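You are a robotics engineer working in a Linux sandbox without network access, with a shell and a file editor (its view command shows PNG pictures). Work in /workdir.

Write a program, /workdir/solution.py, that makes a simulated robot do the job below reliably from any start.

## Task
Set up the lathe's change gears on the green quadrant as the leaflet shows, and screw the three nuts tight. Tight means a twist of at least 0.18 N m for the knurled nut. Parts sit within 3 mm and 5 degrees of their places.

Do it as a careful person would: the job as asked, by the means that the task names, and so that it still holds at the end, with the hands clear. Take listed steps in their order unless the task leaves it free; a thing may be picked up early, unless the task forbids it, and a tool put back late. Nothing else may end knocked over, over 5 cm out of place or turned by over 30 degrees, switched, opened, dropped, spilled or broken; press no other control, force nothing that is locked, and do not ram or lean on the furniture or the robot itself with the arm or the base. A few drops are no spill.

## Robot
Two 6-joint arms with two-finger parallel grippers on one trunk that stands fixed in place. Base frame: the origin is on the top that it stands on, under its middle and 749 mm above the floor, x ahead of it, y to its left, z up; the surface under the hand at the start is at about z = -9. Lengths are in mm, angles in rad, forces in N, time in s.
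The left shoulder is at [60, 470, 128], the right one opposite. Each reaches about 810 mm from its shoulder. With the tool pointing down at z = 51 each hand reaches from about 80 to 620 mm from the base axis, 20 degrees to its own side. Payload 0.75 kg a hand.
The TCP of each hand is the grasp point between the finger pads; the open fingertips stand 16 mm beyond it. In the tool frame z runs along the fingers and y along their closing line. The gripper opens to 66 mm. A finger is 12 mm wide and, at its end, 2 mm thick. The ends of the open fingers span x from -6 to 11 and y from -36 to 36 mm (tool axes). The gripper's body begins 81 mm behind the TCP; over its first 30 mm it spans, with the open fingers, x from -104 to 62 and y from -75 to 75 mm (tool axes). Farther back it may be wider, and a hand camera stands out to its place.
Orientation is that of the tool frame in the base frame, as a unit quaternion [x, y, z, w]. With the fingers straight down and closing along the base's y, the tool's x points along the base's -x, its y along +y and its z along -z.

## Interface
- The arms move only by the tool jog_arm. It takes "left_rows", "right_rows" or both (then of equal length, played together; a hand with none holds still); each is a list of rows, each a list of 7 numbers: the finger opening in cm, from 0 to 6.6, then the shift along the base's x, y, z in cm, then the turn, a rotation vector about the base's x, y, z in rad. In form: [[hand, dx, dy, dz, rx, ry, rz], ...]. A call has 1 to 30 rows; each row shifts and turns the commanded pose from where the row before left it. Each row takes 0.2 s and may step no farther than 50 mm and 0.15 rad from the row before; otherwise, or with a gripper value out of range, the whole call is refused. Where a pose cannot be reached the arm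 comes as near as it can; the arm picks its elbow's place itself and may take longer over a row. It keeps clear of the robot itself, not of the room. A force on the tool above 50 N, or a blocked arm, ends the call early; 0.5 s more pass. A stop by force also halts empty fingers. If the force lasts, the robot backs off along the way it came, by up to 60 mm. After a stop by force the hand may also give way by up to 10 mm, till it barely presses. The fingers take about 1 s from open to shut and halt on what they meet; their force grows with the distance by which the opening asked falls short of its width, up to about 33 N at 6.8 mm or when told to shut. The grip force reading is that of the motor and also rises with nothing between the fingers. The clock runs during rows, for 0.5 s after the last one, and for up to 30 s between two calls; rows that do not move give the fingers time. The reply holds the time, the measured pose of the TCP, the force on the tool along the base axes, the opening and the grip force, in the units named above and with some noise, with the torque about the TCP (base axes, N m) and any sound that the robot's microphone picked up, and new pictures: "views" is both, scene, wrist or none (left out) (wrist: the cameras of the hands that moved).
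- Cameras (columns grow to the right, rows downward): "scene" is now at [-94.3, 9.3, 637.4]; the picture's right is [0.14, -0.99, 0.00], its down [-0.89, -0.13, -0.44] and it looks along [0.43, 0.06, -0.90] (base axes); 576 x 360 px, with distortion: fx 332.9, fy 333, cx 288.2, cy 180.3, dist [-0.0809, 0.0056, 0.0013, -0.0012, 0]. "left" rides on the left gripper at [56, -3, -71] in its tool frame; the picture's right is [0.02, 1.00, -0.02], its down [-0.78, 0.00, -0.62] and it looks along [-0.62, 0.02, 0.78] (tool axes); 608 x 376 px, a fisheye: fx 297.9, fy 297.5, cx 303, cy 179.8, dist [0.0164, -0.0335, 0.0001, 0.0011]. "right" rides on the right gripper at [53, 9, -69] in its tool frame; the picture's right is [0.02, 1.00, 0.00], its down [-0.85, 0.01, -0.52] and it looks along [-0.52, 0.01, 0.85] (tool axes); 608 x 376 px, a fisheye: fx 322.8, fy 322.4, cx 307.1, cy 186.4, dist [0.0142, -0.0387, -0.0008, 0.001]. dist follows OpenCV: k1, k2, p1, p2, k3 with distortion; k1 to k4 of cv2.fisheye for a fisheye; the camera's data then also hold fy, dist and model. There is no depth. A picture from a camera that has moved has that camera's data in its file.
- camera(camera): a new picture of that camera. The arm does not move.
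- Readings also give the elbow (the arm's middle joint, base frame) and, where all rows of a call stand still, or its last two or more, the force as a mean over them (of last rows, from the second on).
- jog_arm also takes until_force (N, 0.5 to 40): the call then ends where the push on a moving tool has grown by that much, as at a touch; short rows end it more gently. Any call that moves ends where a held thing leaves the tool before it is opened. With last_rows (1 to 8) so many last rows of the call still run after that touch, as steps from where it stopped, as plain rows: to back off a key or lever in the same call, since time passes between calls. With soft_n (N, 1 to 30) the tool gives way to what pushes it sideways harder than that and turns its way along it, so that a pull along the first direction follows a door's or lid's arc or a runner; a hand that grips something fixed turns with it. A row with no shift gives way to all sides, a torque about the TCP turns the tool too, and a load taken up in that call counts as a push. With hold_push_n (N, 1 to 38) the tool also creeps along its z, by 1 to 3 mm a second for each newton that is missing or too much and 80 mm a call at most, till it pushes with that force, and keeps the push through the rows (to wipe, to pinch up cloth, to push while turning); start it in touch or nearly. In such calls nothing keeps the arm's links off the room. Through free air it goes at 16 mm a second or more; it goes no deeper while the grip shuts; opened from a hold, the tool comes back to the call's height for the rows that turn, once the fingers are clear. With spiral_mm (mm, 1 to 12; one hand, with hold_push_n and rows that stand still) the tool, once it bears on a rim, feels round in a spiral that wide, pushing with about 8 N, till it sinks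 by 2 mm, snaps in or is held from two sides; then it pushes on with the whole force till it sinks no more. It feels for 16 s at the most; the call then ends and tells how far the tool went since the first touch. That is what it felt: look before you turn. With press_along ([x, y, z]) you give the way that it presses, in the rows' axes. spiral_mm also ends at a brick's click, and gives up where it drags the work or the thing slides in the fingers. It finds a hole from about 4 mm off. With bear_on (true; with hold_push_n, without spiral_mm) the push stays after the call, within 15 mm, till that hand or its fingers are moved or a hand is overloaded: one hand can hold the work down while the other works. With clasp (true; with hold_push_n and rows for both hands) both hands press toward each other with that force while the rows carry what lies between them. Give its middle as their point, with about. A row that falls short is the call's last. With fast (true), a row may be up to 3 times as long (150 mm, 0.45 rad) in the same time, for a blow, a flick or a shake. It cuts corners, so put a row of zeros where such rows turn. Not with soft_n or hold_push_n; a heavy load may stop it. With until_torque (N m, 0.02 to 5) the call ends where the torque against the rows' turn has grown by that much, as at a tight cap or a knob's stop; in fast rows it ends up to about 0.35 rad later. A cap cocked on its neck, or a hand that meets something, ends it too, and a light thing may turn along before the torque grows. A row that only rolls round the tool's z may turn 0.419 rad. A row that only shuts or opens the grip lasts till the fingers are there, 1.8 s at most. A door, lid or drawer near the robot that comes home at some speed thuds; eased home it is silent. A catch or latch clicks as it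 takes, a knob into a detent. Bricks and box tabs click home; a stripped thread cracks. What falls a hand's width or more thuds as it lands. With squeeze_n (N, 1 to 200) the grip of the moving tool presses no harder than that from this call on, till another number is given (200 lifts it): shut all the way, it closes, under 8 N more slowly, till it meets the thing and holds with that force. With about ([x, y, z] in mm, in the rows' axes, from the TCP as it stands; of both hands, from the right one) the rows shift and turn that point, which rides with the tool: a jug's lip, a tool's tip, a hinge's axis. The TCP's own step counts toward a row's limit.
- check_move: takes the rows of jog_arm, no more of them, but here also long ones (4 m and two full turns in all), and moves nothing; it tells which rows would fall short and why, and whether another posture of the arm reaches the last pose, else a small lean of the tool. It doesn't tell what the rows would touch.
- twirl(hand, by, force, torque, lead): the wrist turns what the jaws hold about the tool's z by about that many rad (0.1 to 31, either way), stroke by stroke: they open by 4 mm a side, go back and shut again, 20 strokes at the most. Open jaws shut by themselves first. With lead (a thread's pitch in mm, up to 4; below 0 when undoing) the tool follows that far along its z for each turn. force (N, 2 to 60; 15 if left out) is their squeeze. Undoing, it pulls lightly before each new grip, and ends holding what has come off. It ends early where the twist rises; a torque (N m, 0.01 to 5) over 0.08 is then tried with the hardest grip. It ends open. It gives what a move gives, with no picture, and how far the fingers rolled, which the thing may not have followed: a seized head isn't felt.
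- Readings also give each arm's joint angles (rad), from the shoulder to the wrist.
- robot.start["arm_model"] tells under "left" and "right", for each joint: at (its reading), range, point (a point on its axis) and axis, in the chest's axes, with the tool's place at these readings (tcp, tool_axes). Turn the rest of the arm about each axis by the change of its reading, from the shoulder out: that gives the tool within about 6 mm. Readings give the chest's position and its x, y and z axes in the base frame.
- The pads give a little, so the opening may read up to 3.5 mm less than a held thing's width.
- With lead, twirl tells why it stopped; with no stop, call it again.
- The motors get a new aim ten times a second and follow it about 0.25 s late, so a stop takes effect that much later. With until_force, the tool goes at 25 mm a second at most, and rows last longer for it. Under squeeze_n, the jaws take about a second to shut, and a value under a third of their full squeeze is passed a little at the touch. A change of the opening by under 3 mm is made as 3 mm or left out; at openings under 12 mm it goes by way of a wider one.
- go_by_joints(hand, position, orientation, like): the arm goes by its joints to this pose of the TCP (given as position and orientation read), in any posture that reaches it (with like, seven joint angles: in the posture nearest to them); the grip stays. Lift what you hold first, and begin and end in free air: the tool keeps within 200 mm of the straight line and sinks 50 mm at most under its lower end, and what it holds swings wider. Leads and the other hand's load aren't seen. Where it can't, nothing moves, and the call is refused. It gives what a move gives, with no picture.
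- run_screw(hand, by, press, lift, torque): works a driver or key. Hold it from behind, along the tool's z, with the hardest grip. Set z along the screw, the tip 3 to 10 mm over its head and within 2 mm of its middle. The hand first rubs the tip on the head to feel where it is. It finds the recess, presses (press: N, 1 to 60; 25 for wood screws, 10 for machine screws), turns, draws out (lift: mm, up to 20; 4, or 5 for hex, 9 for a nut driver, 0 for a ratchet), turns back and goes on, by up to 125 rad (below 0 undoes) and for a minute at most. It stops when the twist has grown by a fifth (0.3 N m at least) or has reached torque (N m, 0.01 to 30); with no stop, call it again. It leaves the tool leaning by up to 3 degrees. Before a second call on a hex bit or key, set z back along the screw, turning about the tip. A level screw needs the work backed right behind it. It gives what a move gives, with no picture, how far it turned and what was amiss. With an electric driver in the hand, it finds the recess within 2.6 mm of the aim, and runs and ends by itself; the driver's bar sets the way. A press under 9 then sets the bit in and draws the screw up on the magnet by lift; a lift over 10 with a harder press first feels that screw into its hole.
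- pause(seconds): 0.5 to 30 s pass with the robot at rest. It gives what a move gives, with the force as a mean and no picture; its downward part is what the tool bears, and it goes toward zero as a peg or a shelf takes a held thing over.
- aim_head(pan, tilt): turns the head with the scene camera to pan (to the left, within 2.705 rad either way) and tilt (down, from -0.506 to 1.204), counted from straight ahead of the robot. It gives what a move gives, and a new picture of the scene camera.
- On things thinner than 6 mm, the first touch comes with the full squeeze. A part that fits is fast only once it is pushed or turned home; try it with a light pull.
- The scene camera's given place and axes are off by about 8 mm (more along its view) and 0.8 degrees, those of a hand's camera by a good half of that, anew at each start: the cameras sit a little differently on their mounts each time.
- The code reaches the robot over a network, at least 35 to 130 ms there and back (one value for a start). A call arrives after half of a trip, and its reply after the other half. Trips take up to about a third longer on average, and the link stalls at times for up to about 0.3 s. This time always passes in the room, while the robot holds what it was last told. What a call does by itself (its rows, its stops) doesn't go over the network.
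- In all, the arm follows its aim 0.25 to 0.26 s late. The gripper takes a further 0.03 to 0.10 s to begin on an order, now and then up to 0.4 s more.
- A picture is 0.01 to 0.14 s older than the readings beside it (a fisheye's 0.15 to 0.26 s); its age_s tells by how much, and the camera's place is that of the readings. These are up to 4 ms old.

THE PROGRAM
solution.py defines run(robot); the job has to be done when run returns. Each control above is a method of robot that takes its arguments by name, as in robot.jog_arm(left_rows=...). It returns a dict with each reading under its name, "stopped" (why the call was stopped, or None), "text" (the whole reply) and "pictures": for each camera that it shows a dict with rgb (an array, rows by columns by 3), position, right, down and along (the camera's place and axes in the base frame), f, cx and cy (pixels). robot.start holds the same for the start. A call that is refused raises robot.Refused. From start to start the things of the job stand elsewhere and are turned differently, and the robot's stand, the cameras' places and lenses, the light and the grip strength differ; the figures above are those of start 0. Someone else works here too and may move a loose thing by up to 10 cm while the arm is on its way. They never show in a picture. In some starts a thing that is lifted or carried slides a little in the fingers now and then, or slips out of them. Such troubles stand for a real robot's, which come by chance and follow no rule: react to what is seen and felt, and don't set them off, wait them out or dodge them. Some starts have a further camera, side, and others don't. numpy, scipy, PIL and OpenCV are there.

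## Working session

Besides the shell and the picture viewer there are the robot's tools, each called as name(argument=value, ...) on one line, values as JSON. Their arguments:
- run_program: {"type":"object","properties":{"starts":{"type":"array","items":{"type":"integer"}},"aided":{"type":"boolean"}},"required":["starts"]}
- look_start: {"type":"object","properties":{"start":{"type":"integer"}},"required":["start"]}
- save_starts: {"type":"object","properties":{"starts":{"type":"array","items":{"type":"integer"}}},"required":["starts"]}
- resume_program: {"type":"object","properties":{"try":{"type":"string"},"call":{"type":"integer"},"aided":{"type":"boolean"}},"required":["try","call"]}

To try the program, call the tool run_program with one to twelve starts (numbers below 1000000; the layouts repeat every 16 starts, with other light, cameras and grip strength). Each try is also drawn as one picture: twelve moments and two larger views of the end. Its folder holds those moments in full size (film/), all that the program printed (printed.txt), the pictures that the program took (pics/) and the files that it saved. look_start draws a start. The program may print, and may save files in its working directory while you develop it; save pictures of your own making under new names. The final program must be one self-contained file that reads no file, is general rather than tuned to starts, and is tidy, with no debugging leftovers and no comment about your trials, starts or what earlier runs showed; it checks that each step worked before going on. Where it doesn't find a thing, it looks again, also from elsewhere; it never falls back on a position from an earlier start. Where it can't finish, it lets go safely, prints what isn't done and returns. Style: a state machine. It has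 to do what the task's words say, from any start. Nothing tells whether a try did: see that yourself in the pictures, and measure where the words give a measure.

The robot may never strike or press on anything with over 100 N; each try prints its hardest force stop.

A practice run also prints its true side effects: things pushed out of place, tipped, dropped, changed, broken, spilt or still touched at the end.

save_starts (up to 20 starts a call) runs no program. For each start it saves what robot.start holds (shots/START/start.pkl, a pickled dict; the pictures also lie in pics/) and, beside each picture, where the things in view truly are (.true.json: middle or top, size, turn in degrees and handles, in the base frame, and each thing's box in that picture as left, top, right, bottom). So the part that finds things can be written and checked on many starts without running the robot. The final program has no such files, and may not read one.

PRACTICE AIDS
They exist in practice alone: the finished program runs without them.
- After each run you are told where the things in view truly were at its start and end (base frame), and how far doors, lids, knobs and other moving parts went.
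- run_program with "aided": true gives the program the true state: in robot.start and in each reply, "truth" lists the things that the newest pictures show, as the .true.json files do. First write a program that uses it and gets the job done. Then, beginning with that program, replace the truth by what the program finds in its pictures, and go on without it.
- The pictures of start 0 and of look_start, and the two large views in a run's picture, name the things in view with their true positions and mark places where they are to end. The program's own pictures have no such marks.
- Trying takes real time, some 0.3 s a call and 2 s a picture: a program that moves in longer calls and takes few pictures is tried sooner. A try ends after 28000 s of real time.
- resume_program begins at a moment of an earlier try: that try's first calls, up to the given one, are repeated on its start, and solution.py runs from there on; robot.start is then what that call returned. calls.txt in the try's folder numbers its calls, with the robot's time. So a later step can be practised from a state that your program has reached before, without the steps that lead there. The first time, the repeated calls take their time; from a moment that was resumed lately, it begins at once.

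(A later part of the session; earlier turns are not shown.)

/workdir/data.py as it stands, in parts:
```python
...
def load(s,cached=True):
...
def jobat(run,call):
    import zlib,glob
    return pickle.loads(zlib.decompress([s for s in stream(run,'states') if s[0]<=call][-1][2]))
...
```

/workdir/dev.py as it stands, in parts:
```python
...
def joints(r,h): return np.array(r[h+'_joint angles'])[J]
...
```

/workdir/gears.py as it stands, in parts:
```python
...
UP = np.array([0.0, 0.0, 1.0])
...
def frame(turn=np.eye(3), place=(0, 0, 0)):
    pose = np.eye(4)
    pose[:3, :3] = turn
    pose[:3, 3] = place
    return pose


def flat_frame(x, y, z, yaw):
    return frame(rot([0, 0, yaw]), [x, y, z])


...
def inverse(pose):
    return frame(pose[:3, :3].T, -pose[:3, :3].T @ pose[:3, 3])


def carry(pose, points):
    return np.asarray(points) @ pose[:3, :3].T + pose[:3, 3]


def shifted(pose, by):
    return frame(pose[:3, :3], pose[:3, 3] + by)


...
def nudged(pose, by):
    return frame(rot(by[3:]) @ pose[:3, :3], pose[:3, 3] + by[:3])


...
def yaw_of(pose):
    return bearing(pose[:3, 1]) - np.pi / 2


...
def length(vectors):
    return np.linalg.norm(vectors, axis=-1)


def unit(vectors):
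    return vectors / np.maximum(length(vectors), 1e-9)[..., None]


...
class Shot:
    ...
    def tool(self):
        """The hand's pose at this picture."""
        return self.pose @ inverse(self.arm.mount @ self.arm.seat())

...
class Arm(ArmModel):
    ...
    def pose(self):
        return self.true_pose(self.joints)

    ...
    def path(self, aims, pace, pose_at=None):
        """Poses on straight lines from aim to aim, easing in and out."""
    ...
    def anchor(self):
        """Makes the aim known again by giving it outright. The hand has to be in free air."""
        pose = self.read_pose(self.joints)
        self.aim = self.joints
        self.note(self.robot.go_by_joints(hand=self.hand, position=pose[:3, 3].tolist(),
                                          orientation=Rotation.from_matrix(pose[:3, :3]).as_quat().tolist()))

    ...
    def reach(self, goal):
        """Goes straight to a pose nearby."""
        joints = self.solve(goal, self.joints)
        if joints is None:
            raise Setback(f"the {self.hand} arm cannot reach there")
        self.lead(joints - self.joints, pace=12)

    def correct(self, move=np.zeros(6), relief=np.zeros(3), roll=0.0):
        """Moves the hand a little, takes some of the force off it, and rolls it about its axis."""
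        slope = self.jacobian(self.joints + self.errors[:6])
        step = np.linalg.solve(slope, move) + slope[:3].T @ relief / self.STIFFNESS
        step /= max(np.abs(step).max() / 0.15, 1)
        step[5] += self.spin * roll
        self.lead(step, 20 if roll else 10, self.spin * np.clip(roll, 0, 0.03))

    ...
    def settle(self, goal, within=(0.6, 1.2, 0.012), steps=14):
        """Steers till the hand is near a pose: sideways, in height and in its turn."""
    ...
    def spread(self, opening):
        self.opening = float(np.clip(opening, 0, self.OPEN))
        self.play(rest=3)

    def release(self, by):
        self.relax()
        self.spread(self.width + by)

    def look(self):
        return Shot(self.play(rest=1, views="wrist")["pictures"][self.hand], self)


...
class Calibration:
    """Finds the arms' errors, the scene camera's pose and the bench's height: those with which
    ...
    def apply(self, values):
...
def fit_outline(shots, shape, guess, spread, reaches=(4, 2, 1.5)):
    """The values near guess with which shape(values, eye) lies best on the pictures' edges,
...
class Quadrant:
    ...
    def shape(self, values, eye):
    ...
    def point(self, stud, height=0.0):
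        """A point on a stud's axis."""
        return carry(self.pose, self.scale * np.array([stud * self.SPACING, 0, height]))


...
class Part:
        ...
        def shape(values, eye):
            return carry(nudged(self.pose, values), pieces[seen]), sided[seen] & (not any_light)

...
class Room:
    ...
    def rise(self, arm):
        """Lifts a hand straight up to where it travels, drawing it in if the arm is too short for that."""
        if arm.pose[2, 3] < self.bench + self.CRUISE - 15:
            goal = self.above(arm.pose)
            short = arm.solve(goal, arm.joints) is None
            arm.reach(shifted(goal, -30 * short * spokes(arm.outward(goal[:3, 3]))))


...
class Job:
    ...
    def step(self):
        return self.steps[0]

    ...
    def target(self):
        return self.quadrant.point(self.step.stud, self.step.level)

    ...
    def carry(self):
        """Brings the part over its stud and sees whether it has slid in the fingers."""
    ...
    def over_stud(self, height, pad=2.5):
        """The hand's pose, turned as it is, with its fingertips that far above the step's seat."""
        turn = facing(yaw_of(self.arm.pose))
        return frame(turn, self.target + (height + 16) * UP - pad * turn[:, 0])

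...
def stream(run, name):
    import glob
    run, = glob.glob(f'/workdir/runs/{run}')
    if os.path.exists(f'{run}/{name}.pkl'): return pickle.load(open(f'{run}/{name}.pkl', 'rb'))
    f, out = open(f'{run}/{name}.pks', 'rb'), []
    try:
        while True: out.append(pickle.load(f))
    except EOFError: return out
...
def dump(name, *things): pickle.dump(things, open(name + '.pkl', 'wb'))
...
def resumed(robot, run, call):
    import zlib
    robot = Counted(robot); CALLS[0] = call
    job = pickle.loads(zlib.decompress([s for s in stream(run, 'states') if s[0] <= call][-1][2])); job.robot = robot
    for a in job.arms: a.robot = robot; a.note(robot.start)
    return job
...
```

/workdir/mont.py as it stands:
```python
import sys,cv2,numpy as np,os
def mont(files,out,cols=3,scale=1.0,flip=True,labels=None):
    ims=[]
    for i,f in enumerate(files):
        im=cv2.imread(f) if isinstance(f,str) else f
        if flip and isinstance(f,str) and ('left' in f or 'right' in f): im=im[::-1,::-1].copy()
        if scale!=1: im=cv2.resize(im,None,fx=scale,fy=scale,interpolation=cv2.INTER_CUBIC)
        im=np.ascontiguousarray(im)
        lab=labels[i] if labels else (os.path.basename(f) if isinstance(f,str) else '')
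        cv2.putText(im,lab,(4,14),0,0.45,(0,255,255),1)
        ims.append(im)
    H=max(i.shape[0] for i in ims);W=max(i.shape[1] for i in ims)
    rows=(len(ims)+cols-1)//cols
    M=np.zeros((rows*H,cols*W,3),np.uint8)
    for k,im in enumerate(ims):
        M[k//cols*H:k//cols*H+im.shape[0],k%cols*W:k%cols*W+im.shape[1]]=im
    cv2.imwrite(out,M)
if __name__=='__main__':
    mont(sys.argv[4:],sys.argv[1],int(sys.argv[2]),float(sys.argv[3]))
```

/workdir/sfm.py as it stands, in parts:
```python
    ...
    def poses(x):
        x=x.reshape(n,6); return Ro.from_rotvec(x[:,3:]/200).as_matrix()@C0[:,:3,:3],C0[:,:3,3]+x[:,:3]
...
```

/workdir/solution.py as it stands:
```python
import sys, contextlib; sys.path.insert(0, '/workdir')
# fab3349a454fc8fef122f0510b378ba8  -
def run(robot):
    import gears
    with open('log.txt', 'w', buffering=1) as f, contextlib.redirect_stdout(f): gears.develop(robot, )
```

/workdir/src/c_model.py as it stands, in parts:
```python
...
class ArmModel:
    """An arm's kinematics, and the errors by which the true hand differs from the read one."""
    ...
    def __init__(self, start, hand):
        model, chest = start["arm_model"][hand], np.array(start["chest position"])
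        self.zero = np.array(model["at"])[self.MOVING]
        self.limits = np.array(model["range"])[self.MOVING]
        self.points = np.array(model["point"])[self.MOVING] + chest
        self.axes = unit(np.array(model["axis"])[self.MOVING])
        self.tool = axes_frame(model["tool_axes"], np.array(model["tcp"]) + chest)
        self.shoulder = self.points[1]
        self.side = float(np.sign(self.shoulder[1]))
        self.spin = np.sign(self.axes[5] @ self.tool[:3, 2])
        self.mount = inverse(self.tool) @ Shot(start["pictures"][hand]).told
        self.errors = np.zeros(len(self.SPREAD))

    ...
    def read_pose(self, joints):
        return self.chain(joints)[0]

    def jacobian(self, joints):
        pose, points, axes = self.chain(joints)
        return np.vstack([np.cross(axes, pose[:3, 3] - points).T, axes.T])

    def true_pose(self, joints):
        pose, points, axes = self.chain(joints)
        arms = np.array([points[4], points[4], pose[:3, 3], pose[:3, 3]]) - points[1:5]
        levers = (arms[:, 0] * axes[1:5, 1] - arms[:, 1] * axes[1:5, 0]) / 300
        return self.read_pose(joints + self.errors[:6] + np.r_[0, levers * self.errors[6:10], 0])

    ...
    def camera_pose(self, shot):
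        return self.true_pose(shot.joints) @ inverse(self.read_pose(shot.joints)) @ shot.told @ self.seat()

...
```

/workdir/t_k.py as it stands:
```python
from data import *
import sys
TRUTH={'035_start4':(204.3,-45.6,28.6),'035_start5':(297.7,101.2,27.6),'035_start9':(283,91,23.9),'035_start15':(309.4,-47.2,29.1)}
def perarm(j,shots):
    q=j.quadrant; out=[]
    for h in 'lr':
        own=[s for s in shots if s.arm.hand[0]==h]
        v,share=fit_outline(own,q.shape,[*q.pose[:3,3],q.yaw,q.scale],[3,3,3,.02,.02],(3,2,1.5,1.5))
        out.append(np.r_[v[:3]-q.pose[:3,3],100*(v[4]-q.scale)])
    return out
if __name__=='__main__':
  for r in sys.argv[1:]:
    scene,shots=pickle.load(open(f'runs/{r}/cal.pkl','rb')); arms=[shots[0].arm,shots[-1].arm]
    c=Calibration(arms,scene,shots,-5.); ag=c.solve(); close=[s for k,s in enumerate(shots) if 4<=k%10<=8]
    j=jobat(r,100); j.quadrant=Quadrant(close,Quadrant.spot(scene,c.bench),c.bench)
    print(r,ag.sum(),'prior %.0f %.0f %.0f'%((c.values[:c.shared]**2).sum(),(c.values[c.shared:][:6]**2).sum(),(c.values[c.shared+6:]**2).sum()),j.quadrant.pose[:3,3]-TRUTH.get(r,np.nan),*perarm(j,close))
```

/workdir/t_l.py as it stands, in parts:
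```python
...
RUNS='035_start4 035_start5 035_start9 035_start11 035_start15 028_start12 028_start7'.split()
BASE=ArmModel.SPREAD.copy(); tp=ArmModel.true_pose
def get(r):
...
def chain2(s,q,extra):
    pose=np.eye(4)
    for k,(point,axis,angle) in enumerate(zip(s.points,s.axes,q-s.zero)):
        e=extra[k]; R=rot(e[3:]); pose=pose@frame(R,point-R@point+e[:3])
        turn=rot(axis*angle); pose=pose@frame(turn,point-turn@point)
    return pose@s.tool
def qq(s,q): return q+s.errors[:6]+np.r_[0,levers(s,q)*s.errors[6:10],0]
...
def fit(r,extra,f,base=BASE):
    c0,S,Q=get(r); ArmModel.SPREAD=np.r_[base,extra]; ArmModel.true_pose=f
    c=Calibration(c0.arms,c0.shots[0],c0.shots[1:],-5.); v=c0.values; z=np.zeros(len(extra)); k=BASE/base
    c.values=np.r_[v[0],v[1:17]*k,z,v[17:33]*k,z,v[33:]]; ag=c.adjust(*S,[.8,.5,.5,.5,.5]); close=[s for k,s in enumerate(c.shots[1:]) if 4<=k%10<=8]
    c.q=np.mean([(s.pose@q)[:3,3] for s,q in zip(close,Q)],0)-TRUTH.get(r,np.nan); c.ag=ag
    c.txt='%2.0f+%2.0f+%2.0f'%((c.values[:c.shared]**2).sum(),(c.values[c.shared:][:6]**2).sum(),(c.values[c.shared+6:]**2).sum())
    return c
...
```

```bash
cd /workdir; export OMP_NUM_THREADS=1 OPENBLAS_NUM_THREADS=1; cat > t_n.py <<'E'
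from t_l import *
np.set_printoptions(precision=1)
ALL=RUNS+'028_start8 028_start14 027_start2'.split()
def lin(r):
    ex=np.r_[np.tile([1.5]*3+[.004]*3,6),[.004]*6]
    def f(s,q): return chain2(s,qq(s,q)+s.errors[52:58]*(q-[0,.2,1.5,0,1.3,0]),local(s,s.errors[16:52].reshape(6,6)))
    c=fit(r,ex,f); shots,marks,rays=get(r)[1]
    def land(poses,rays):
        w=np.einsum('nij,nj->ni',poses[shots,:3,:3],rays); return poses[shots,:2,3]-w[:,:2]*poses[shots,2,3:]/w[:,2:]
    P=c.apply(c.values); y=land(P,rays); cols=[]; n=len(c.values)
    for k in range(n): cols.append((land(c.apply(c.values+1e-3*np.eye(n)[k]),rays)-y)/1e-3/c.spread[k])
    for ax in np.eye(3)[:2]: cols.append((land(frame(rot(ax*1e-5))@P,rays)-y)/1e-5)
    for own in ((shots>0)&(shots<=10),shots>10):
        u=unit(rays); th=np.arccos(u[:,2]); v=unit(u[:,:2])*th[:,None]
        for d in (v,[1,0],[0,1],v*th[:,None]**2):
            v2=v+1e-5*np.array(d)*own[:,None]; t=length(v2); cols.append((land(P,np.c_[unit(v2)*np.sin(t)[:,None],np.cos(t)])-y)/1e-5)
    T=np.stack(cols+[y],-1); trust=np.where(shots==0,.2,1.); w=trust
    for _ in range(4):
        S=np.zeros((marks.max()+1,)+T.shape[1:]); np.add.at(S,marks,T*w[:,None,None]); U=T-S[marks]/np.bincount(marks,w)[marks,None,None]
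        m=length(U[:,:,-1]); w=trust/(1+(m/.5)**2*trust)**2
    U=(U*np.sqrt(w)[:,None,None]/.3).reshape(-1,T.shape[-1]); x0=np.r_[c.values*c.spread,np.zeros(10)]
    J=U[:,:-1]; z=J@x0-U[:,-1]; print(r,len(c.shots),np.median(m[np.bincount(marks)[marks]>2])); return J.T@J,J.T@z
def local(s,x):
    R=np.array([np.cross(s.axes[1],UP),s.axes[1],UP]); R[0]*=np.sign(R[0,0]); R[1]=np.cross(UP,R[0]); out=[]
    for k in range(6):
        d={2:s.points[2]-s.points[1],3:s.axes[3],4:s.axes[3],5:-s.tool[:3,2]}.get(k,UP); d=unit(d); A=np.array([np.cross(R[1],d),R[1],d])
        out.append(np.r_[x[k,:3]@A,x[k,3:]@A])
    return np.array(out)
if __name__=='__main__': pickle.dump([lin(r) for r in ALL],open('/tmp/lin.pkl','wb'))
E
cat > t_o.py <<'E'
import pickle,numpy as np
np.set_printoptions(precision=1,suppress=True,linewidth=200)
D=[d for d in pickle.load(open('/tmp/lin.pkl','rb')) if len(d[1])==253]
arm=np.r_[0.02,0.01,0.01,0.05,0.04,0.08,0.006,0.008,0.004,0.004,5,5,8,.006,.006,.006,np.tile([1.5]*3+[.004]*3,6),[.004]*6]
s=np.r_[10,arm,8,8,10,.014,.014,.014,.25,.25,.25,.001,.001,.001,.004,.004,.004,.004,.004,.004]
g=np.r_[0,1+np.arange(58),1+np.arange(58),59+np.arange(6),np.tile(65+np.arange(6),20),71,72,np.tile(73+np.arange(4),2)]
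for it in range(150):
    num=np.zeros(len(s)); den=num.copy(); X=[]
    for H,b in D:
        p=s[g]; C=np.linalg.inv(H*p*p[:,None]+np.eye(len(p))); x=C@(b*p); X.append(x*p)
        num+=np.bincount(g,x*x); den+=np.bincount(g,1-np.diag(C))
    s=s*np.sqrt((num+1e-9)/(den+1e-9))
K=np.array([1,1,1,1e3,1e3,1e3]); a=s[1:59]
print('zero',a[:6]*1e3,'sag',a[6:10]*1e3,'seat',a[10:16]*K); print(a[16:52].reshape(6,6)*K); print('gain',a[52:]*1e3,'scene',s[59:65]*K,'shot',s[65:71]*K*10,'tilt',s[71:73]*1e3,'lens',s[73:]*1e3)
for x in X: print(x[-10:]*1e3,x[1:7]*1e3,x[59:65]*1e3)
E
python3 t_n.py; python3 t_o.py
```

```text
035_start4 21 0.18925514718026296
035_start5 21 0.2206903704718671
035_start9 21 0.23124364842950673
035_start11 21 0.18042891846017514
035_start15 21 0.18838626170566353
028_start12 21 0.2071039278580669
028_start7 21 0.2089456282781311
028_start8 21 0.19696825399098256
028_start14 21 0.16448457583138254
027_start2 21 0.16126548925633083
zero [13.8  3.9  2.9 39.4 31.7 35.5] sag [0. 0. 0. 0.] seat [2.9 3.2 5.2 3.6 6.1 0. ]
[[ 0.   2.9  0.   3.4  3.3  2.8]
 [ 0.   0.4  0.   0.   1.5  4.5]
 [ 0.5  0.4  0.2  0.4  1.1  0.7]
 [ 0.4  0.4  0.   0.8  0.   2.4]
 [ 0.   0.1  0.   0.4 15.1  1.8]
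 [ 0.1  0.1  1.4  0.9  0.   6. ]]
gain [0.1 0.  0.7 0.9 0.  0. ] scene [ 8.6  5.5 10.5  5.1  7.2 16.9] shot [1.3 0.7 1.1 2.8 0.  0.2] tilt [0. 0.] lens [0. 0. 0. 0.]
[ 0. -0. -0. -0. -0.  0. -0.  0. -0.  0.] [ 12.4  -1.4  -2.6  -0.1 -23.9  20.8] [-22.    4.8   1.9  37.9  31.1 -16.5]
[-0.  0. -0.  0. -0.  0. -0.  0. -0.  0.] [-1.  -1.7 -0.4  7.8 -1.  -8.6] [-0.9  0.1  0.1 -8.3 12.5 -6.6]
[ 0. -0. -0.  0. -0.  0. -0.  0. -0.  0.] [-18.   -3.2  -0.5  44.3   4.4 -48.8] [  7.5   1.1   1.1  -7.3 -34.3  -2.9]
[-0.  0. -0. -0. -0.  0. -0.  0. -0.  0.] [-22.7  -5.3  -1.7  38.   30.5  56.1] [ -0.7  -1.5  -1.   49.6 -37.4 -24. ]
[ 0. -0.  0. -0. -0.  0. -0. -0. -0.  0.] [  3.   -1.2   3.7 -71.3  12.1  18.3] [ 27.7   9.7  -0.2 -50.6 -70.   40.5]
[ 0.  0. -0.  0. -0.  0. -0. -0. -0. -0.] [ -0.2   1.7   1.  -21.    6.1  43.4] [ 16.6  -2.5  -0.7 -39.1 -26.6   7.6]
[ 0. -0. -0. -0. -0. -0.  0.  0. -0.  0.] [ 11.3   1.7   5.4 -93.9  48.4  91.3] [10.9  4.6 -1.9 14.9 -6.2 -5.5]
[ 0.  0. -0. -0. -0.  0.  0.  0. -0.  0.] [ -6.2   0.8  -5.5  36.6 -29.8 -32.7] [ -2.7   0.2  -0.9 -12.5 -15.5   8.3]
[ 0.  0.  0.  0. -0.  0. -0.  0. -0. -0.] [ -0.2  -1.5  -1.7  27.4 -28.8 -52.6] [-13.2   0.5  -0.6  14.9   9.7  15.4]
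[ 0. -0. -0. -0. -0.  0. -0. -0. -0.  0.] [  0.3   1.3   2.6 -10.5 -21.3  19.1] [-10.5   1.2   2.7  45.6 -24.   27. ]
```

```bash
cd /workdir; export OMP_NUM_THREADS=1 OPENBLAS_NUM_THREADS=1; cat > t_r.py <<'E'
from t_l import *
from t_n import ALL,local
import itertools
np.set_printoptions(precision=1)
def checks(r):
    f=f'/tmp/chk_{r}.pkl'
    if not os.path.exists(f):
        ArmModel.true_pose=tp; P=[]; A=[]
        for tag,g in itertools.groupby(stream(r,'trace'),lambda t:t[1]):
            g=list(g)
            if tag=='press':
                j=jobat(r,g[0][0]); t=min([t for t in g if t[5][2]>30] or [None],key=lambda t:t and t[4][2,3])
                if t and abs(t[4][2,3]-j.target[2]-j.part.height-16)<3.5 and len(P)<6: P.append((t[2],t[9],j.step.level+10))
        for n,sh,p in stream(r,'shots'):
            if 'after' in n:
                j=jobat(r,int(n.split()[0])-1); A.append((sh.arm.hand,sh.joints,sh.told,carry(inverse(sh.pose)@p.pose,p.height*UP),j.step.stud,j.step.level+p.kind.height))
        pickle.dump((P,A[:11]),open(f,'wb'))
    return pickle.load(open(f,'rb'))
def score(name,ex,f,base,shot=None):
    if shot: Calibration.SHOT_SPREAD=np.repeat(shot,3)
    out=[]; H=[]; L=[]
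    for r in ALL:
        P,A=checks(r); c=fit(r,ex,f,base); arms={a.hand:a for a in c.arms}; close=[s for k,s in enumerate(c.shots[1:]) if 4<=k%10<=8]
        q=jobat(r,100).quadrant; p=close[1].pose@get(r)[2][1]
        v,_=fit_outline(close,q.shape,[*p[:3,3],yaw_of(p),q.scale],[4,4,2,.05,.04],(3,2,1.5)); q.pose,q.scale=flat_frame(*v[:4]),v[4]
        h=[arms[a].true_pose(j)[2,3]-16-q.point(0,l)[2] for a,j,l in P]; d=[]
        for a,j,told,pt,st,l in A:
            s=close[0].__class__.__new__(Shot); s.joints,s.told=j,told; C=arms[a].camera_pose(s); w=C[:3,:3]@pt; t=q.point(st,l); d.append(length(C[:3,3]+w*(t[2]-C[2,3])/w[2]-t))
        out.append('%4.1f/%.1f'%(np.median(h),np.sqrt(np.mean(np.square(d))))); H.append(np.median(h)); L+=d
    print('%8s'%name,' '.join(out),'| %.2f %.2f'%(np.std(H),np.sqrt(np.mean(np.square(L)))),flush=True)
B=np.r_[.02,.008,.006,.05,.04,.06,[1e-5]*4,4,4,6,.005,.006,.003]
def based(s,q): return frame(rot(np.r_[s.errors[19:21],0]),s.shoulder+s.errors[16:19])@shifted(s.read_pose(q+s.errors[:6]),-s.shoulder)
def full(s,q): return chain2(s,qq(s,q),local(s,s.errors[16:52].reshape(6,6)))
if __name__=='__main__':
    score('old',[],tp,BASE)
    score('base',[3,3,3,.005,.005],based,B,(.13,.0004))
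    x=np.tile([.5]*3+[.0015]*3,(6,1)); x[0]=3,3,3,.005,.005,.005
    score('full',x.ravel(),full,B)
E
python3 t_r.py
```

```text
     old -1.1/0.5  0.0/0.3 -0.5/0.3 -1.7/0.9  2.7/1.4  0.4/0.7 -1.0/0.3 -0.2/0.5 -0.6/0.5 -0.6/0.5 | 1.12 0.61
    base -0.2/0.5  0.3/0.3  0.3/0.3  0.3/0.3  1.4/0.6  0.2/0.6 -1.2/0.4  0.0/0.5  0.2/0.5 -0.1/0.5 | 0.60 0.46
    full -0.5/0.5  0.1/0.3  0.4/0.3  0.3/0.4  0.9/0.5  0.2/0.6 -1.3/0.5 -0.0/0.5  0.2/0.5 -0.3/0.5 | 0.57 0.46
```

```bash
cd /workdir; export OMP_NUM_THREADS=1 OPENBLAS_NUM_THREADS=1; cat > t_s.py <<'E'
from t_r import *
score('base',[5,5,5,.012,.012],based,B,(.13,.0004))
for r in ALL:
    c=fit(r,[5,5,5,.012,.012],based,B)
    for a in c.arms: print(r[4:],c.txt,a.errors[:6]*1e3,a.errors[10:13],a.errors[13:16]*1e3,a.errors[16:19],a.errors[19:]*1e3)
E
python3 t_s.py
```

```text
    base -0.3/0.6  0.3/0.3  0.3/0.3  0.3/0.3  1.4/0.6  0.2/0.6 -1.1/0.4 -0.0/0.5  0.2/0.5 -0.2/0.5 | 0.59 0.46
start4 20+ 5+15 [  8.5  -0.6  -4.3   0.3 -29.2  20.1] [ 5.3  2.1 -9.6] [ 1.9 -4.7 -1. ] [-2.1  1.8 -1.6] [-0.9  2.8]
start4 20+ 5+15 [-18.9   8.    1.1  38.3  38.2 -19.2] [-0.8  8.1  3.4] [3.  7.5 1.3] [ 5.8 -1.2 -2. ] [ 6.4 -7.2]
start5  7+ 2+13 [-1.9 -1.5 -0.1  8.1 -1.6 -9.4] [-0.8  5.2 -2.9] [ 1.6 -3.2 -0.5] [ 0.3 -0.4  0.3] [-3.4  1.4]
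start5  7+ 2+13 [ 0.3  0.4 -1.  -7.3 15.4 -5.7] [-6.   0.7  1.5] [ 3.6 -4.4 -0.8] [ 2.  -0.4  0.6] [-1.2  0.2]
start9 12+ 1+12 [-17.8  -3.5  -1.6  44.5   5.2 -51.9] [ 2.9  2.7 -0.7] [ 3.2 -9.2 -1.5] [2.1 1.4 0.7] [0.5 1.4]
start9 12+ 1+12 [  5.6   3.5   1.   -7.7 -42.3  -6. ] [-0.3  2.5  4.7] [2.8 6.4 1.3] [-2.8 -0.4  0.2] [ 6.1 -1.1]
start11 17+ 5+17 [-21.6  -5.1  -3.8  38.6  37.6  57.9] [ 3.8  3.8 -6.5] [-0.   6.1  0.9] [1.8 1.9 1.6] [-4.3  5.3]
start11 17+ 5+17 [ -5.7  -1.3  -2.   50.4 -45.7 -26. ] [ 2.3  5.  -1.9] [4.3 5.4 0.8] [-4.  -3.4  1.8] [3.8 3.3]
start15 26+ 5+36 [  7.5  -4.2   5.9 -70.6  14.   20.1] [1.1 2.7 2.7] [-6.8  5.4  0.9] [ 1.4 -1.1  0.3] [5.6 1.5]
start15 26+ 5+36 [ 27.7  15.7  -3.5 -48.  -85.9  39. ] [-1.3 -1.7  9.7] [-3.7  4.4  1. ] [-5.9  4.1  0.2] [-2.7 -9.7]
start12 11+ 2+11 [  2.4   2.6   0.5 -20.8   7.1  45.6] [ 1.2  3.7 -5.1] [0.1 5.9 0.7] [ 0.4 -0.2  0.4] [ 3.6 -2.1]
start12 11+ 2+11 [ 16.6  -3.2  -1.4 -38.6 -32.2   9.2] [-2.4 -2.4  2.9] [  0.3 -10.1  -1.8] [-4.   2.1 -0.7] [-0.2  4.7]
start7 18+ 8+15 [ 18.5  -2.5   8.4 -91.4  59.2  92.7] [-3.  -2.9 -1.5] [ 2.5 -3.  -0.7] [ 0.8 -2.4  1.9] [8. 0.]
start7 18+ 8+15 [ 6.9  7.8 -4.3 15.  -7.1 -5.9] [3.6 3.8 3.7] [-1.5  0.4 -0.1] [-4.   0.1  1.7] [ 4.4 -2.8]
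start8 12+ 3+17 [ -7.6   4.9  -8.9  37.4 -36.4 -35.5] [ 5.5  0.5 -5. ] [ 4.5 -4.5 -1.1] [-2.   1.1  1.2] [-4.1  0.5]
start8 12+ 3+17 [ -3.    1.1  -2.2 -12.7 -18.8   8.1] [ 0.6 -1.  -7.7] [-4.2  1.4  0.4] [-1.7  0.6  0.6] [ 2.7 -0.8]
start14  5+ 1+12 [ -3.8   0.3  -2.9  27.3 -35.4 -53. ] [-0.9  0.   0.6] [-3.8  2.1  0.6] [-1.1  0.6 -0.4] [-3.6  2.7]
start14  5+ 1+12 [-12.2   1.4  -1.4  15.5  11.9  15.9] [-0.8  1.9  1.2] [-1.1 -2.5 -0.4] [ 2.4 -0.3 -0.7] [ 0.3 -0.3]
start2 12+ 3+18 [  1.9   1.4   3.   -9.7 -26.3  19.7] [ 1.5 -1.1  9.1] [-6.7 -2.9 -0.6] [-1.1 -1.1  0.5] [ 1.6 -2.3]
start2 12+ 3+18 [-13.    1.7   3.   45.5 -29.4  26.8] [1.6 2.1 8.1] [3.2 5.9 0.8] [-1.2 -2.5 -0. ] [ 2.2 -2.2]
```

```bash
cd /workdir; export OMP_NUM_THREADS=1 OPENBLAS_NUM_THREADS=1; cat > t_s.py <<'E'
from t_r import *
Calibration.SHOT_SPREAD=np.repeat((.13,.0004),3)
def sep(s,q): return frame(s.read_pose(q+s.errors[:6])[:3,:3],s.read_pose(q+s.errors[:6]+s.errors[16:22])[:3,3])
def linr(s,q): return nudged(s.read_pose(q),s.jacobian(q)@s.errors[:6])
def linr2(s,q): return nudged(s.read_pose(q),s.jacobian(q+s.errors[:6])@s.errors[:6])
def truepts(sign):
    def f(s,q):
        t=s.tool; s.tool=np.eye(4); A=s.read_pose(s.zero-sign*s.errors[:6]); P=s.read_pose(q+(1-sign)*s.errors[:6]); s.tool=t
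        return P@inverse(A)@t
    return f
x=np.tile([.5]*3+[.0015]*3,(6,1)); x[0]=3,3,3,.005,.005,.005
for n,ex,f in (('none',[],tp),('base',[3,3,3,.005,.005],based),('sep',[.01,.01,.01,.03,.03,.03],sep),('lin',[],linr),('lin2',[],linr2),('truepts',[],truepts(1)),('full',x.ravel(),full)):
    cs=[fit(r,ex,f,B) for r in RUNS]; print('%7s'%n,' | '.join(c.txt for c in cs),cs[4].q,cs[0].q)
for c in (cs[4],cs[1]):
  for a in c.arms:
    p,x=a.points,a.axes; print(length(np.diff(np.r_[p,[a.tool[:3,3]]],axis=0)),1e3*np.array([x[0]@x[1],x[1]@x[3],x[3]@x[4],x[4]@x[5]]),1e3*x[5]@a.tool[:3,:3],carry(inverse(a.tool),p[5]),carry(inverse(a.tool),p[4]))
print(pickle.load(open('shots/15/start.pkl','rb'))['arm_model']['right'])
E
python3 t_s.py
```

```text
   none 18+ 7+80 |  7+ 2+18 | 12+ 1+27 | 17+ 9+70 | 29+ 8+67 | 12+ 3+52 | 15+10+26 [ 7.8  6.5 -2.3] [-1.3 -1.8  0. ]
   base 22+ 6+15 |  7+ 2+13 | 13+ 1+12 | 20+ 6+17 | 30+ 7+37 | 12+ 3+11 | 19+10+15 [ 6.9  5.6 -2.5] [-0.3 -0.8 -0.2]
    sep 18+ 8+34 |  7+ 2+11 | 11+ 1+16 | 19+ 7+60 | 23+ 8+65 | 12+ 4+19 | 15+11+26 [ 7.8  5.7 -3.6] [-1.7 -2.5  0.5]
    lin 18+ 7+68 |  7+ 2+18 | 11+ 1+26 | 17+10+49 | 26+ 8+53 | 12+ 3+41 | 15+10+26 [ 7.5  6.3 -1.8] [-1.2 -1.8  0.1]
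   lin2 18+ 7+57 |  7+ 2+18 | 11+ 1+24 | 16+10+49 | 25+ 8+43 | 12+ 3+40 | 15+11+27 [ 7.   6.1 -2. ] [-1.2 -1.8 -0. ]
truepts  7+ 1+ 1 |  3+ 2+29 |  4+ 2+ 1 | 11+ 2+ 1 |  2+ 3+ 0 |  5+ 2+ 4 |  6+ 7+ 5 [ -3.6 -12.3   1.5] [ 1.8  9.5 -7.1]
   full 24+ 6+ 9 |  9+ 2+ 8 | 14+ 1+ 7 | 22+ 6+12 | 37+ 7+17 | 13+ 3+ 8 | 22+10+ 9 [ 6.3  5.4 -2.8] [-0.4 -1.3 -0.5]
[ 48.  305.9 200.1 100.  104.7  95. ] [0.  0.  0.  0.1] [   -0.8     0.  -1000. ] [ -0.   0. -95.] [  -0.     0.  -199.7]
[ 48.  305.8 200.1 100.  104.8  94.9] [ 0.   0.1 -0.   0. ] [   0.8   -0.  1000. ] [ -0.   -0.  -94.9] [  -0.1   -0.  -199.7]
[ 48.  305.9 200.  100.  104.7  95. ] [ 0. -0.  0.  0.] [   -0.8     0.  -1000. ] [ -0.1   0.  -95. ] [  -0.1    0.  -199.7]
[ 48.  305.9 200.  100.  104.7  95. ] [ 0. -0. -0. -0.] [   0.8    0.  1000. ] [  0.   0. -95.] [  -0.2   -0.  -199.8]
{'at': [0.6353, -0.17872, 0.0, 1.49924, 0.00105, 1.8422, 0.63041], 'range': [[-3.05433, 3.05433], [-1.81514, 1.22173], [0.0, 0.0], [0.03491, 3.10669], [-3.05433, 3.05433], [-1.8326, 2.19911], [-3.05433, 3.05433]], 'point': [[60.0, -470.0, -48.0], [60.0, -470.0, 0.0], [60.0, -470.0, 0.0], [64.2, -466.9, 305.8], [220.2, -351.9, 355.4], [298.2, -294.4, 380.2], [296.3, -295.6, 275.4]], 'axis': [[0.0, 0.0, 1.0], [-0.5934, 0.8049, 0.0], [0.0, 0.0, 0.0], [-0.5934, 0.8049, 0.0], [0.7798, 0.575, 0.2477], [-0.5937, 0.8047, 0.001], [-0.0176, -0.0117, -0.9998]], 'slides': [False, False, False, False, False, False, False], 'tcp': [294.7, -296.7, 180.5], 'tool_axes': [[-0.9998, -0.0043, 0.0168], [-0.0045, 0.9999, -0.0116], [-0.0168, -0.0117, -0.9998]]}
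```

```bash
cd /workdir; export OMP_NUM_THREADS=1 OPENBLAS_NUM_THREADS=1; cat > st.py <<'E'
import sys
from data import *
np.set_printoptions(precision=1)
r=sys.argv[1]; a,b=map(int,sys.argv[2:4]); j=jobat(r,a); prev=0
for n,tag,h,t,P,F,T,w,aim,q in stream(r,'trace'):
    if a<=n<=b and tag=='screw' and w<26*j.scale:
        if n!=prev+1: print('\n%d w%.1f z%.0f:'%(n,w,P[2,3]-16-j.target[2]),end='')
        prev=n; d=carry(inverse(P),j.target+12*UP); print(' %.0f,%.0f|%.0f|%.0f'%(d[0],d[1],length(F[:2]),100*T[2]),end='')
E
python3 st.py 035_start4 1060 1387;  python3 st.py 035_start4 1460 1862; grep -E "nut on|after|screw" runs/035_start4/log.txt | tail -12 | cut -c1-60
```

```text
1060 w23.1 z15: -1,0|2|4 -1,1|6|4 -1,1|4|7 -1,0|2|3 -1,0|1|9 -0,-0|1|9 -1,-0|2|6 -1,-1|2|6 -1,-1|1|1 -1,-1|3|2 -1,-1|5|6 -2,-1|5|3 -2,-0|6|2 -2,-1|3|8
1085 w23.3 z7: 3,0|1|4 3,1|2|9 3,1|6|6 4,1|6|6 4,0|9|6 4,0|11|8 4,0|12|7 4,-0|11|6 3,-0|11|7 3,-1|10|3 1,-1|8|5 1,-1|8|4 0,-1|8|8 0,-1|8|2 0,-0|6|4 0,-0|9|2 0,-0|7|5
1115 w23.3 z6: 3,1|0|0 4,1|2|6 4,1|2|7 4,1|4|4 4,0|7|7 4,0|9|10 4,0|9|8 3,-0|6|3 3,-0|11|6 3,-0|8|5 2,-1|7|7 2,-1|3|0 2,-1|12|7 2,-0|7|4 2,-0|6|7
1141 w23.1 z5: 4,0|1|-3 4,0|2|5 4,0|3|7 4,0|5|11 4,0|4|11 5,0|9|5 5,0|11|10 4,0|9|-2 3,-0|10|4 3,-0|8|4 3,-0|9|6 3,-1|10|3 2,-1|10|1 2,-0|9|3 2,-0|8|4 2,-0|10|5
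1169 w23.3 z7: 3,0|1|5 3,1|2|7 3,1|2|5 3,1|5|7 4,1|7|9 4,0|8|11 4,0|10|7 3,-0|8|5 2,-0|8|2 2,-0|5|0 2,-1|3|1 1,-1|11|3 1,-1|10|7 1,-0|8|8 1,-0|9|5 1,-0|12|4
1203 w22.9 z6: 3,0|3|-7 3,0|3|3 3,0|2|7 4,1|4|6 4,0|5|5 4,0|4|6 4,-0|5|5 4,-0|5|7 3,-0|6|5 3,-0|8|2 3,-0|7|-2 3,-1|5|2 2,-1|4|6 2,-0|5|6 2,-0|4|3 2,-1|3|7
1232 w23.3 z7: 3,1|1|2 3,1|1|4 3,1|3|5 3,0|1|6 4,0|3|9 4,0|8|8 4,0|10|10 4,-0|8|10 2,-0|5|6 1,-1|4|2 1,-1|5|8 1,-1|5|3 1,-1|5|5 0,-1|5|6 1,-0|7|5 1,-0|4|6
1263 w22.9 z7: 2,0|2|3 2,1|4|6 3,1|8|10 3,1|3|7 3,0|6|8 3,0|6|4 3,0|9|8 3,-0|5|8 3,-0|9|0 3,-1|8|2 3,-1|8|5 2,-1|6|7 2,-1|2|4 2,-1|1|6 1,-1|1|7
1291 w22.9 z7: 2,1|1|5 2,1|1|7 3,1|3|9 3,1|5|8 3,0|6|9 3,0|8|9 3,0|10|7 3,-0|8|1 3,-0|10|7 3,-1|10|6 3,-1|12|4 3,-1|14|2 2,-1|8|3 2,-1|9|4 2,-0|7|3 2,-0|7|3
1317 w23.1 z6: 2,1|0|0 2,0|5|4 3,1|6|5 3,1|7|17 3,0|4|26 3,0|6|24 2,0|7|16 -2,0|3|15 -2,0|1|20 -2,0|5|13 -2,0|6|15 -2,0|8|11 -1,0|9|13
1342 w23.1 z7: 3,1|1|5 4,1|0|19 4,1|3|13 4,1|2|17 4,0|3|16 2,1|2|22 1,0|1|22 1,1|4|18 0,0|4|19 0,0|3|19 0,0|3|19 1,1|2|16 -2,0|8|20 -2,0|10|22 -3,0|13|24
1369 w23.3 z6: 3,0|4|-4 2,0|1|15 2,1|3|19 2,1|1|17 3,0|8|25 3,0|4|18 1,0|2|21 1,0|2|22 1,1|2|16 1,0|2|19 1,0|2|21 2,0|3|15 -2,0|7|13 -2,0|10|21 -2,0|13|27 -3,0|14|23 -3,0|22|43 -3,0|18|4
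1460 w23.1 z14: 1,0|3|9 1,0|2|6 1,0|4|6 1,0|4|5 1,-0|3|5 1,0|2|3 1,-0|4|8 1,-0|2|3 1,-0|6|9 1,-0|1|4 0,-0|2|5 0,-0|1|6
1487 w23.1 z7: 3,0|7|2 3,0|2|9 3,0|4|10 3,0|6|3 3,0|7|10 3,0|9|10 3,0|10|11 3,0|7|5 3,-0|9|3 3,-0|9|7 3,-0|5|7 3,-0|8|8 2,-0|4|2 2,-0|5|7 2,-0|4|3
1513 w22.9 z7: 3,0|2|-5 3,0|3|2 3,0|1|9 3,0|8|9 3,0|6|9 4,0|10|7 3,0|12|7 3,0|6|9 3,0|8|9 3,-0|7|1 3,-0|6|0 3,-0|12|3 3,-0|8|4 2,-0|11|3 3,-0|5|2 2,-0|6|7
1542 w23.3 z6: 2,0|3|0 3,0|2|9 3,0|1|6 3,0|2|5 3,0|7|6 3,0|8|9 3,-0|6|8 3,-0|9|4 3,-0|6|7 3,-0|4|5 3,-0|6|6 3,-0|4|5 2,-0|12|3 2,-0|9|8 2,-0|5|8 2,-0|6|4
1579 w22.9 z7: 2,0|1|6 2,0|4|10 2,0|6|9 2,0|0|5 3,0|1|5 3,0|2|6 3,-0|6|5 3,0|4|6 3,-0|4|3 3,-0|2|4 2,-0|4|6 2,-0|1|9 2,-0|5|7 2,-0|1|4 2,-0|2|5
1610 w23.1 z7: 3,0|5|2 3,0|2|9 3,0|1|7 3,0|1|6 3,0|4|4 4,0|3|5 4,0|4|5 3,-0|7|7 3,-0|3|5 3,-0|4|7 3,-0|1|3 3,-0|5|6 3,-0|4|8 2,-0|1|9 3,-0|1|6
1640 w23.3 z7: 3,0|5|1 3,0|4|8 3,0|4|6 4,0|3|4 3,0|4|4 4,-0|5|8 4,0|7|6 4,-0|5|5 4,-0|7|6 2,-0|6|3 2,-0|4|3 2,-0|6|6 2,-0|8|5 2,-0|4|6 2,-0|5|2
1667 w23.3 z6: 3,0|4|4 3,0|4|3 3,0|4|3 3,0|4|8 3,0|6|8 3,0|8|10 3,0|12|4 3,0|7|5 3,-0|7|5 3,-0|18|2 3,-0|16|3 3,-0|12|4 3,-0|10|8 2,-0|7|3 2,-0|12|6 2,-0|6|5
1697 w23.1 z6: 1,0|1|-5 1,0|10|7 1,0|10|7 1,1|2|9 1,1|5|7 2,1|5|7 2,0|8|8 2,0|4|3 1,-0|2|5 1,-0|2|6 1,-0|3|2 1,-1|2|3 1,-0|1|4 1,-0|0|6 1,-0|1|8 1,-0|4|5 1,-0|2|0
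1730 w22.9 z7: 3,0|5|-3 3,0|2|3 3,0|1|7 3,0|2|8 3,0|1|9 3,0|5|10 3,0|7|8 3,-0|10|6 3,0|6|16 -1,-0|3|11 -1,-0|5|15 -1,-0|9|10 -1,-0|6|12 -0,-0|9|14 -0,-0|8|9
1757 w23.3 z6: 3,0|3|0 4,0|2|21 4,0|2|19 4,0|6|21 4,0|4|14 3,0|1|22 2,0|3|19 3,0|3|16 2,0|2|20 2,0|2|22 2,0|4|18 1,0|3|19 1,0|5|11 2,0|1|20 2,0|4|14 1,0|1|23 1,0|1|12 2,-0|3|23 2,-0|5|20 3,-0|4|16 2,-0|4|20 2,-0|2|14 3,-0|5|22 2,-0|3|17 2,-0|0|27 2,-0|3|21 2,-0|2|17 1,-0|2|24 1,-0|2|17 -2,-0|7|26 -3,-0|11|10
1805 w23.3 z7: 2,0|1|-2 1,0|3|25 2,0|5|27 2,0|6|24 2,0|6|22 3,0|7|17 7,0|3|28 7,0|1|23 7,0|2|24 6,0|3|19 6,0|3|15 6,-0|5|10
1827 w23.3 z6: 2,0|1|-1 4,1|3|24 4,1|1|25 4,1|2|28 4,0|3|21 4,0|2|18 2,0|4|25 2,0|5|23 2,0|1|19 2,0|2|21 2,0|3|19 2,0|6|12 1,0|6|16 -3,0|1|11 -3,0|3|7
1854 w23.3 z7: 3,0|5|8 3,0|6|18 6,1|4|33 6,0|5|36 5,0|3|34 5,0|2|27 5,0|2|23 5,0|3|23938 inspect   after sure 0.68 [-0.  -0.4  0.3]
1009 inspect   after sure 0.71 [0.1 0.7 0.2]
1011 survey == nut on the first stud
1059 screw   stroke [ 0.6 -1.7 -7. ] [2.8 5.6 7.5] []
1409 inspect   after sure 0.54 [0.2 0.3 0.3]
1411 survey == nut on the middle stud
1458 screw   stroke [ 0.2 -0.1 -6.3] [ 0.8 -1.1  1.1] []
1879 inspect   after sure 0.56 [-0.1 -0.3  0.1]
1881 survey == nut on the last stud
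1926 survey == nut on the last stud
1968 screw   stroke [ 0.3 -0.4 -9.7] [ 0.5 -0.1  5.7] []
2243 inspect   after sure 0.62 [-0.  -0.2 -0.1]
```

```bash
cd /workdir; export OMP_NUM_THREADS=1 OPENBLAS_NUM_THREADS=1
python3 - <<'E'
from data import *
import itertools
for r in ('035_start4','035_start5','035_start9','035_start11','028_start8','028_start14','027_start2'):
    T=stream(r,'trace'); rows=[]; air=[]
    for tag,g in itertools.groupby(T,lambda t:t[1]):
        if tag!='screw': continue
        g=list(g); j=jobat(r,g[0][0]); seated=False
        for n,tag,h,t,P,F,Q,w,aim,q in g:
            if w<26*j.scale:
                seated|=Q[2]>.21
                (rows if seated else air).append((carry(inverse(P),j.target+12*UP)[0],Q[2],1e3*(aim[5]-q[5]),w-25*j.scale))
    R=np.array(rows); A=np.array(air); print(r,h,'%.2f free %.3f %.1f w %.1f'%(j.scale,A[:,1].mean(),A[:,2].mean(),A[:,3].mean()))
    print('   ',' '.join('x%d n%d %.2f/%.0f w%.1f;'%(x,k.sum(),R[k,1].mean(),R[k,2].mean(),R[k,3].mean()) for x in range(-8,12,2) for k in [abs(R[:,0]-x)<1] if k.any()))
E
cat x2.py | head -40; sed -n '1345,1347p' runs/035_start4/calls.txt | cut -c1-300
```

```text
035_start4 right 0.98 free 0.052 -4.3 w -1.4
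    x-2 n19 0.18/-10 w-1.5; x0 n7 0.19/-10 w-1.4; x2 n54 0.18/-15 w-1.3; x4 n19 0.22/-9 w-1.4; x6 n10 0.25/-19 w-1.3;
035_start5 left 0.94 free 0.051 -8.0 w -1.5
    x2 n6 0.49/-27 w-1.4; x4 n12 0.39/-20 w-1.4;
035_start9 left 1.02 free 0.060 -0.6 w -1.4
    x0 n12 0.31/7 w-1.6; x2 n23 0.22/1 w-1.3; x4 n1 0.33/-7 w-1.2;
035_start11 right 0.97 free 0.074 2.6 w -1.4
    x2 n2 0.27/8 w-1.4; x4 n15 0.34/7 w-1.4; x6 n1 0.34/1 w-1.2;
028_start8 right 0.99 free 0.058 7.5 w -1.4
    x-8 n4 0.22/17 w-3.7; x-6 n3 0.07/8 w-2.4; x-4 n3 0.21/5 w-1.7; x-2 n7 0.23/13 w-1.4; x0 n9 0.21/16 w-1.6; x6 n1 0.26/12 w-1.0; x8 n2 0.38/16 w-1.4; x10 n1 0.42/14 w-1.6;
028_start14 right 1.02 free 0.055 -0.1 w -1.5
    x-8 n3 0.59/-19 w-3.0; x-6 n7 0.55/-15 w-2.0; x-4 n7 0.43/4 w-1.7; x-2 n5 0.41/-2 w-1.6; x0 n5 0.23/8 w-1.5; x2 n1 0.35/19 w-1.6;
027_start2 right 1.07 free 0.052 -0.3 w -1.4
    x-6 n1 0.25/-1 w-2.1; x-4 n3 0.33/-3 w-1.5; x-2 n3 0.43/5 w-1.3; x0 n10 0.34/6 w-1.4; x2 n3 0.41/-5 w-1.6;
from gears import *
def tip(j,tilt,lean):
    p=j.part; holds=p.holds
    def mine():
        for y in ([p.yaw] if p.tilt else turn_of(12)):
          for turn in (facing(y,-lean),facing(y+np.pi,lean))[:2 if p.tilt else 1]: yield 3,frame(turn,p.place+(0 if p.tilt else 3)*UP-turn@(2.5,0,11.5))
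    p.holds=mine; j.approach(); j.grasp(); rest=p.resting
    if not p.tilt: j.grip=j.grip@frame(rot(yaw_of(inverse(j.grip))*UP))
    p.resting=lambda place,yaw,t: rest(place,yaw,tilt)
    j.set_down(); at=(j.arm.pose@j.grip)[:3,3]; j.survey()
    sp=min(j.room.spots,key=lambda s:length(s.place-at)); print('moved',sp.place-at)
    for k in range(3):
        j.setbacks=k; a=j.arms[k%2]; a.opening=66
        sh=j.view(j.room.priced((Option(abs(pitch),a,j.viewpoint(a,sp.place,facing(a.outward(sp.place)+.9*(k-1),pitch),215)) for pitch in(0,-.3,-.6)),66,20))
        if sh: q=sp.identify(sh,j.scale); REC.append((f'{CALLS[0]} tip {p.kind.name} {tilt}',sh,sp)); print('ident',p.kind.name,tilt,q and q.finds)
    j.setbacks=j.regrips=0; j.room.spots=[s for s in j.room.spots if s is not sp]
    return q
def main(robot):
    Part.__getstate__=lambda s:{k:v for k,v in s.__dict__.items() if not callable(v)}
    j=resumed(robot,'028_start8',72)
    for kind in (NUT,BUSH,COLLAR):
        try:
            j.steps=[Step(kind,0,0)]; j.survey(); j.search()
            j.part=tip(j,1.45,.72)
            if kind is not COLLAR and j.part and j.part.tilt: tip(j,min(j.part.tilt+1.45,3.14),.72)
        except Setback as e: print(e); j.recover()
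    j.survey(); say(j,State.SURVEY)
1345 1986.9 s jog_arm
1346 1989.1 s jog_arm
1347 1991.3 s jog_arm
```

```bash
cd /workdir; export OMP_NUM_THREADS=1 OPENBLAS_NUM_THREADS=1; cat exp.sh; mkdir -p old; cp gears.py old/gears.py; cat > x4.py <<'E'
from gears import *
def angle(j):
    a=j.arm; a.look(); c=[t for t in a.reply['truth'] if 'nut' in t['name']]; key=lambda t:length(np.array(t.get('middle',t.get('top')))[:2]-j.target[:2])
    return min(c,key=key) if c else None
def test(j,name,x=2.5,tips=7,steps=(.03,)*9,side=0,tilt=0,q=-2.2,push=0):
    a=j.arm; a.reach(j.over_stud(26,x)); a.correct(roll=q-a.spin*a.joints[5]); a.settle(j.over_stud(24,x),(1.5,3,.02)); a.settle(j.over_stud(tips,x),(.6,.8,.012)); a.spread(0)
    if side: a.correct(relief=side*a.pose[:3,1])
    if push: a.correct(relief=-push*UP)
    if tilt: a.correct(np.r_[0,0,0,tilt*a.pose[:3,0]])
    out=[]; w=a.width
    for s in steps:
        a.correct(roll=s); T=a.reply[a.hand+'_ft_torque'][2]; d=j.target-a.pose[:3,3]
        out.append('%.0f:%.0f'%(carry(inverse(a.pose),j.target)[0],100*(T-np.cross(d,a.force)[2])))
    F=a.force@a.pose[:3,:3]; z=a.pose[2,3]-16-j.target[2]
    if side: a.correct(relief=-side*a.pose[:3,1])
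    a.release(10); t=angle(j); print(name,'z%.1f w%.1f'%(z,w),F,' '.join(out),'=>',t and t.get('turned_deg',t))
def main(robot):
    j=resumed(robot,'035_start4',1316); a=j.arm; a.aim=[t for t in stream('035_start4','trace') if t[0]==1316][0][8]; a.opening=a.width
    print(angle(j))
    for n,k in [('seat',dict(steps=(.1,)*10)),('seat',dict(steps=(.04,)*8)),('x2.5',{}),('x2.5',{}),('x-1',dict(x=-1)),('x4.5',dict(x=4.5)),('x6.5',dict(x=6.5)),('x8.5',dict(x=8.5)),('x10',dict(x=10)),
        ('shallow',dict(x=4.5,tips=10.5)),('deep',dict(x=4.5,tips=2)),('q+1',dict(x=4.5,q=1.5)),('tilt+',dict(x=4.5,tilt=.05)),('side+',dict(x=4.5,side=22)),('side-',dict(x=4.5,side=-22)),
        ('fast',dict(x=4.5,steps=(.35,))),('fast',dict(x=4.5,steps=(.35,))),('fast',dict(x=4.5,steps=(.35,))),('x2.5',{})]:
        try: test(j,n,**k)
        except Setback as e: print(n,e); a.spread(35); j.room.rise(a); a.anchor()
E
./exp.sh x4; python3 -c "
import json;print(json.load(open('shots/4/pics/000_scene.true.json')))" | cut -c1-500
```

```text
#!/bin/sh
cat > /workdir/solution.py <<END
import sys, contextlib; sys.path.insert(0, '/workdir')
def run(robot):
    import gears, $1
    with open('log.txt', 'w', buffering=1) as f, contextlib.redirect_stdout(f):
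        try: $1.main(robot)
        finally: gears.dump('shots', *gears.REC); gears.dump('trace', *gears.TRACE); gears.dump('states', *gears.STATES)
END
{'time_s': 0.0, 'things': [{'name': 'steel change gear', 'centre': [51.0, -264.0, 4.0], 'size': [32.0, 32.0, 10.0], 'yaw': 158.0, 'tilt': 0, 'foot_top_z': [-1.0, 9.0], 'box': [398, 286, 413, 300]}, {'name': 'iron change gear', 'centre': [76.0, 255.0, 4.0], 'size': [56.0, 56.0, 10.0], 'yaw': 16.0, 'tilt': 0, 'foot_top_z': [-1.0, 9.0], 'box': [214, 215, 234, 235]}, {'name': 'brass change gear', 'centre': [292.0, -16.0, 4.0], 'size': [38.0, 38.0, 10.0], 'yaw': 148.0, 'tilt': 0, 'foot_top_z': [-1.0,
```

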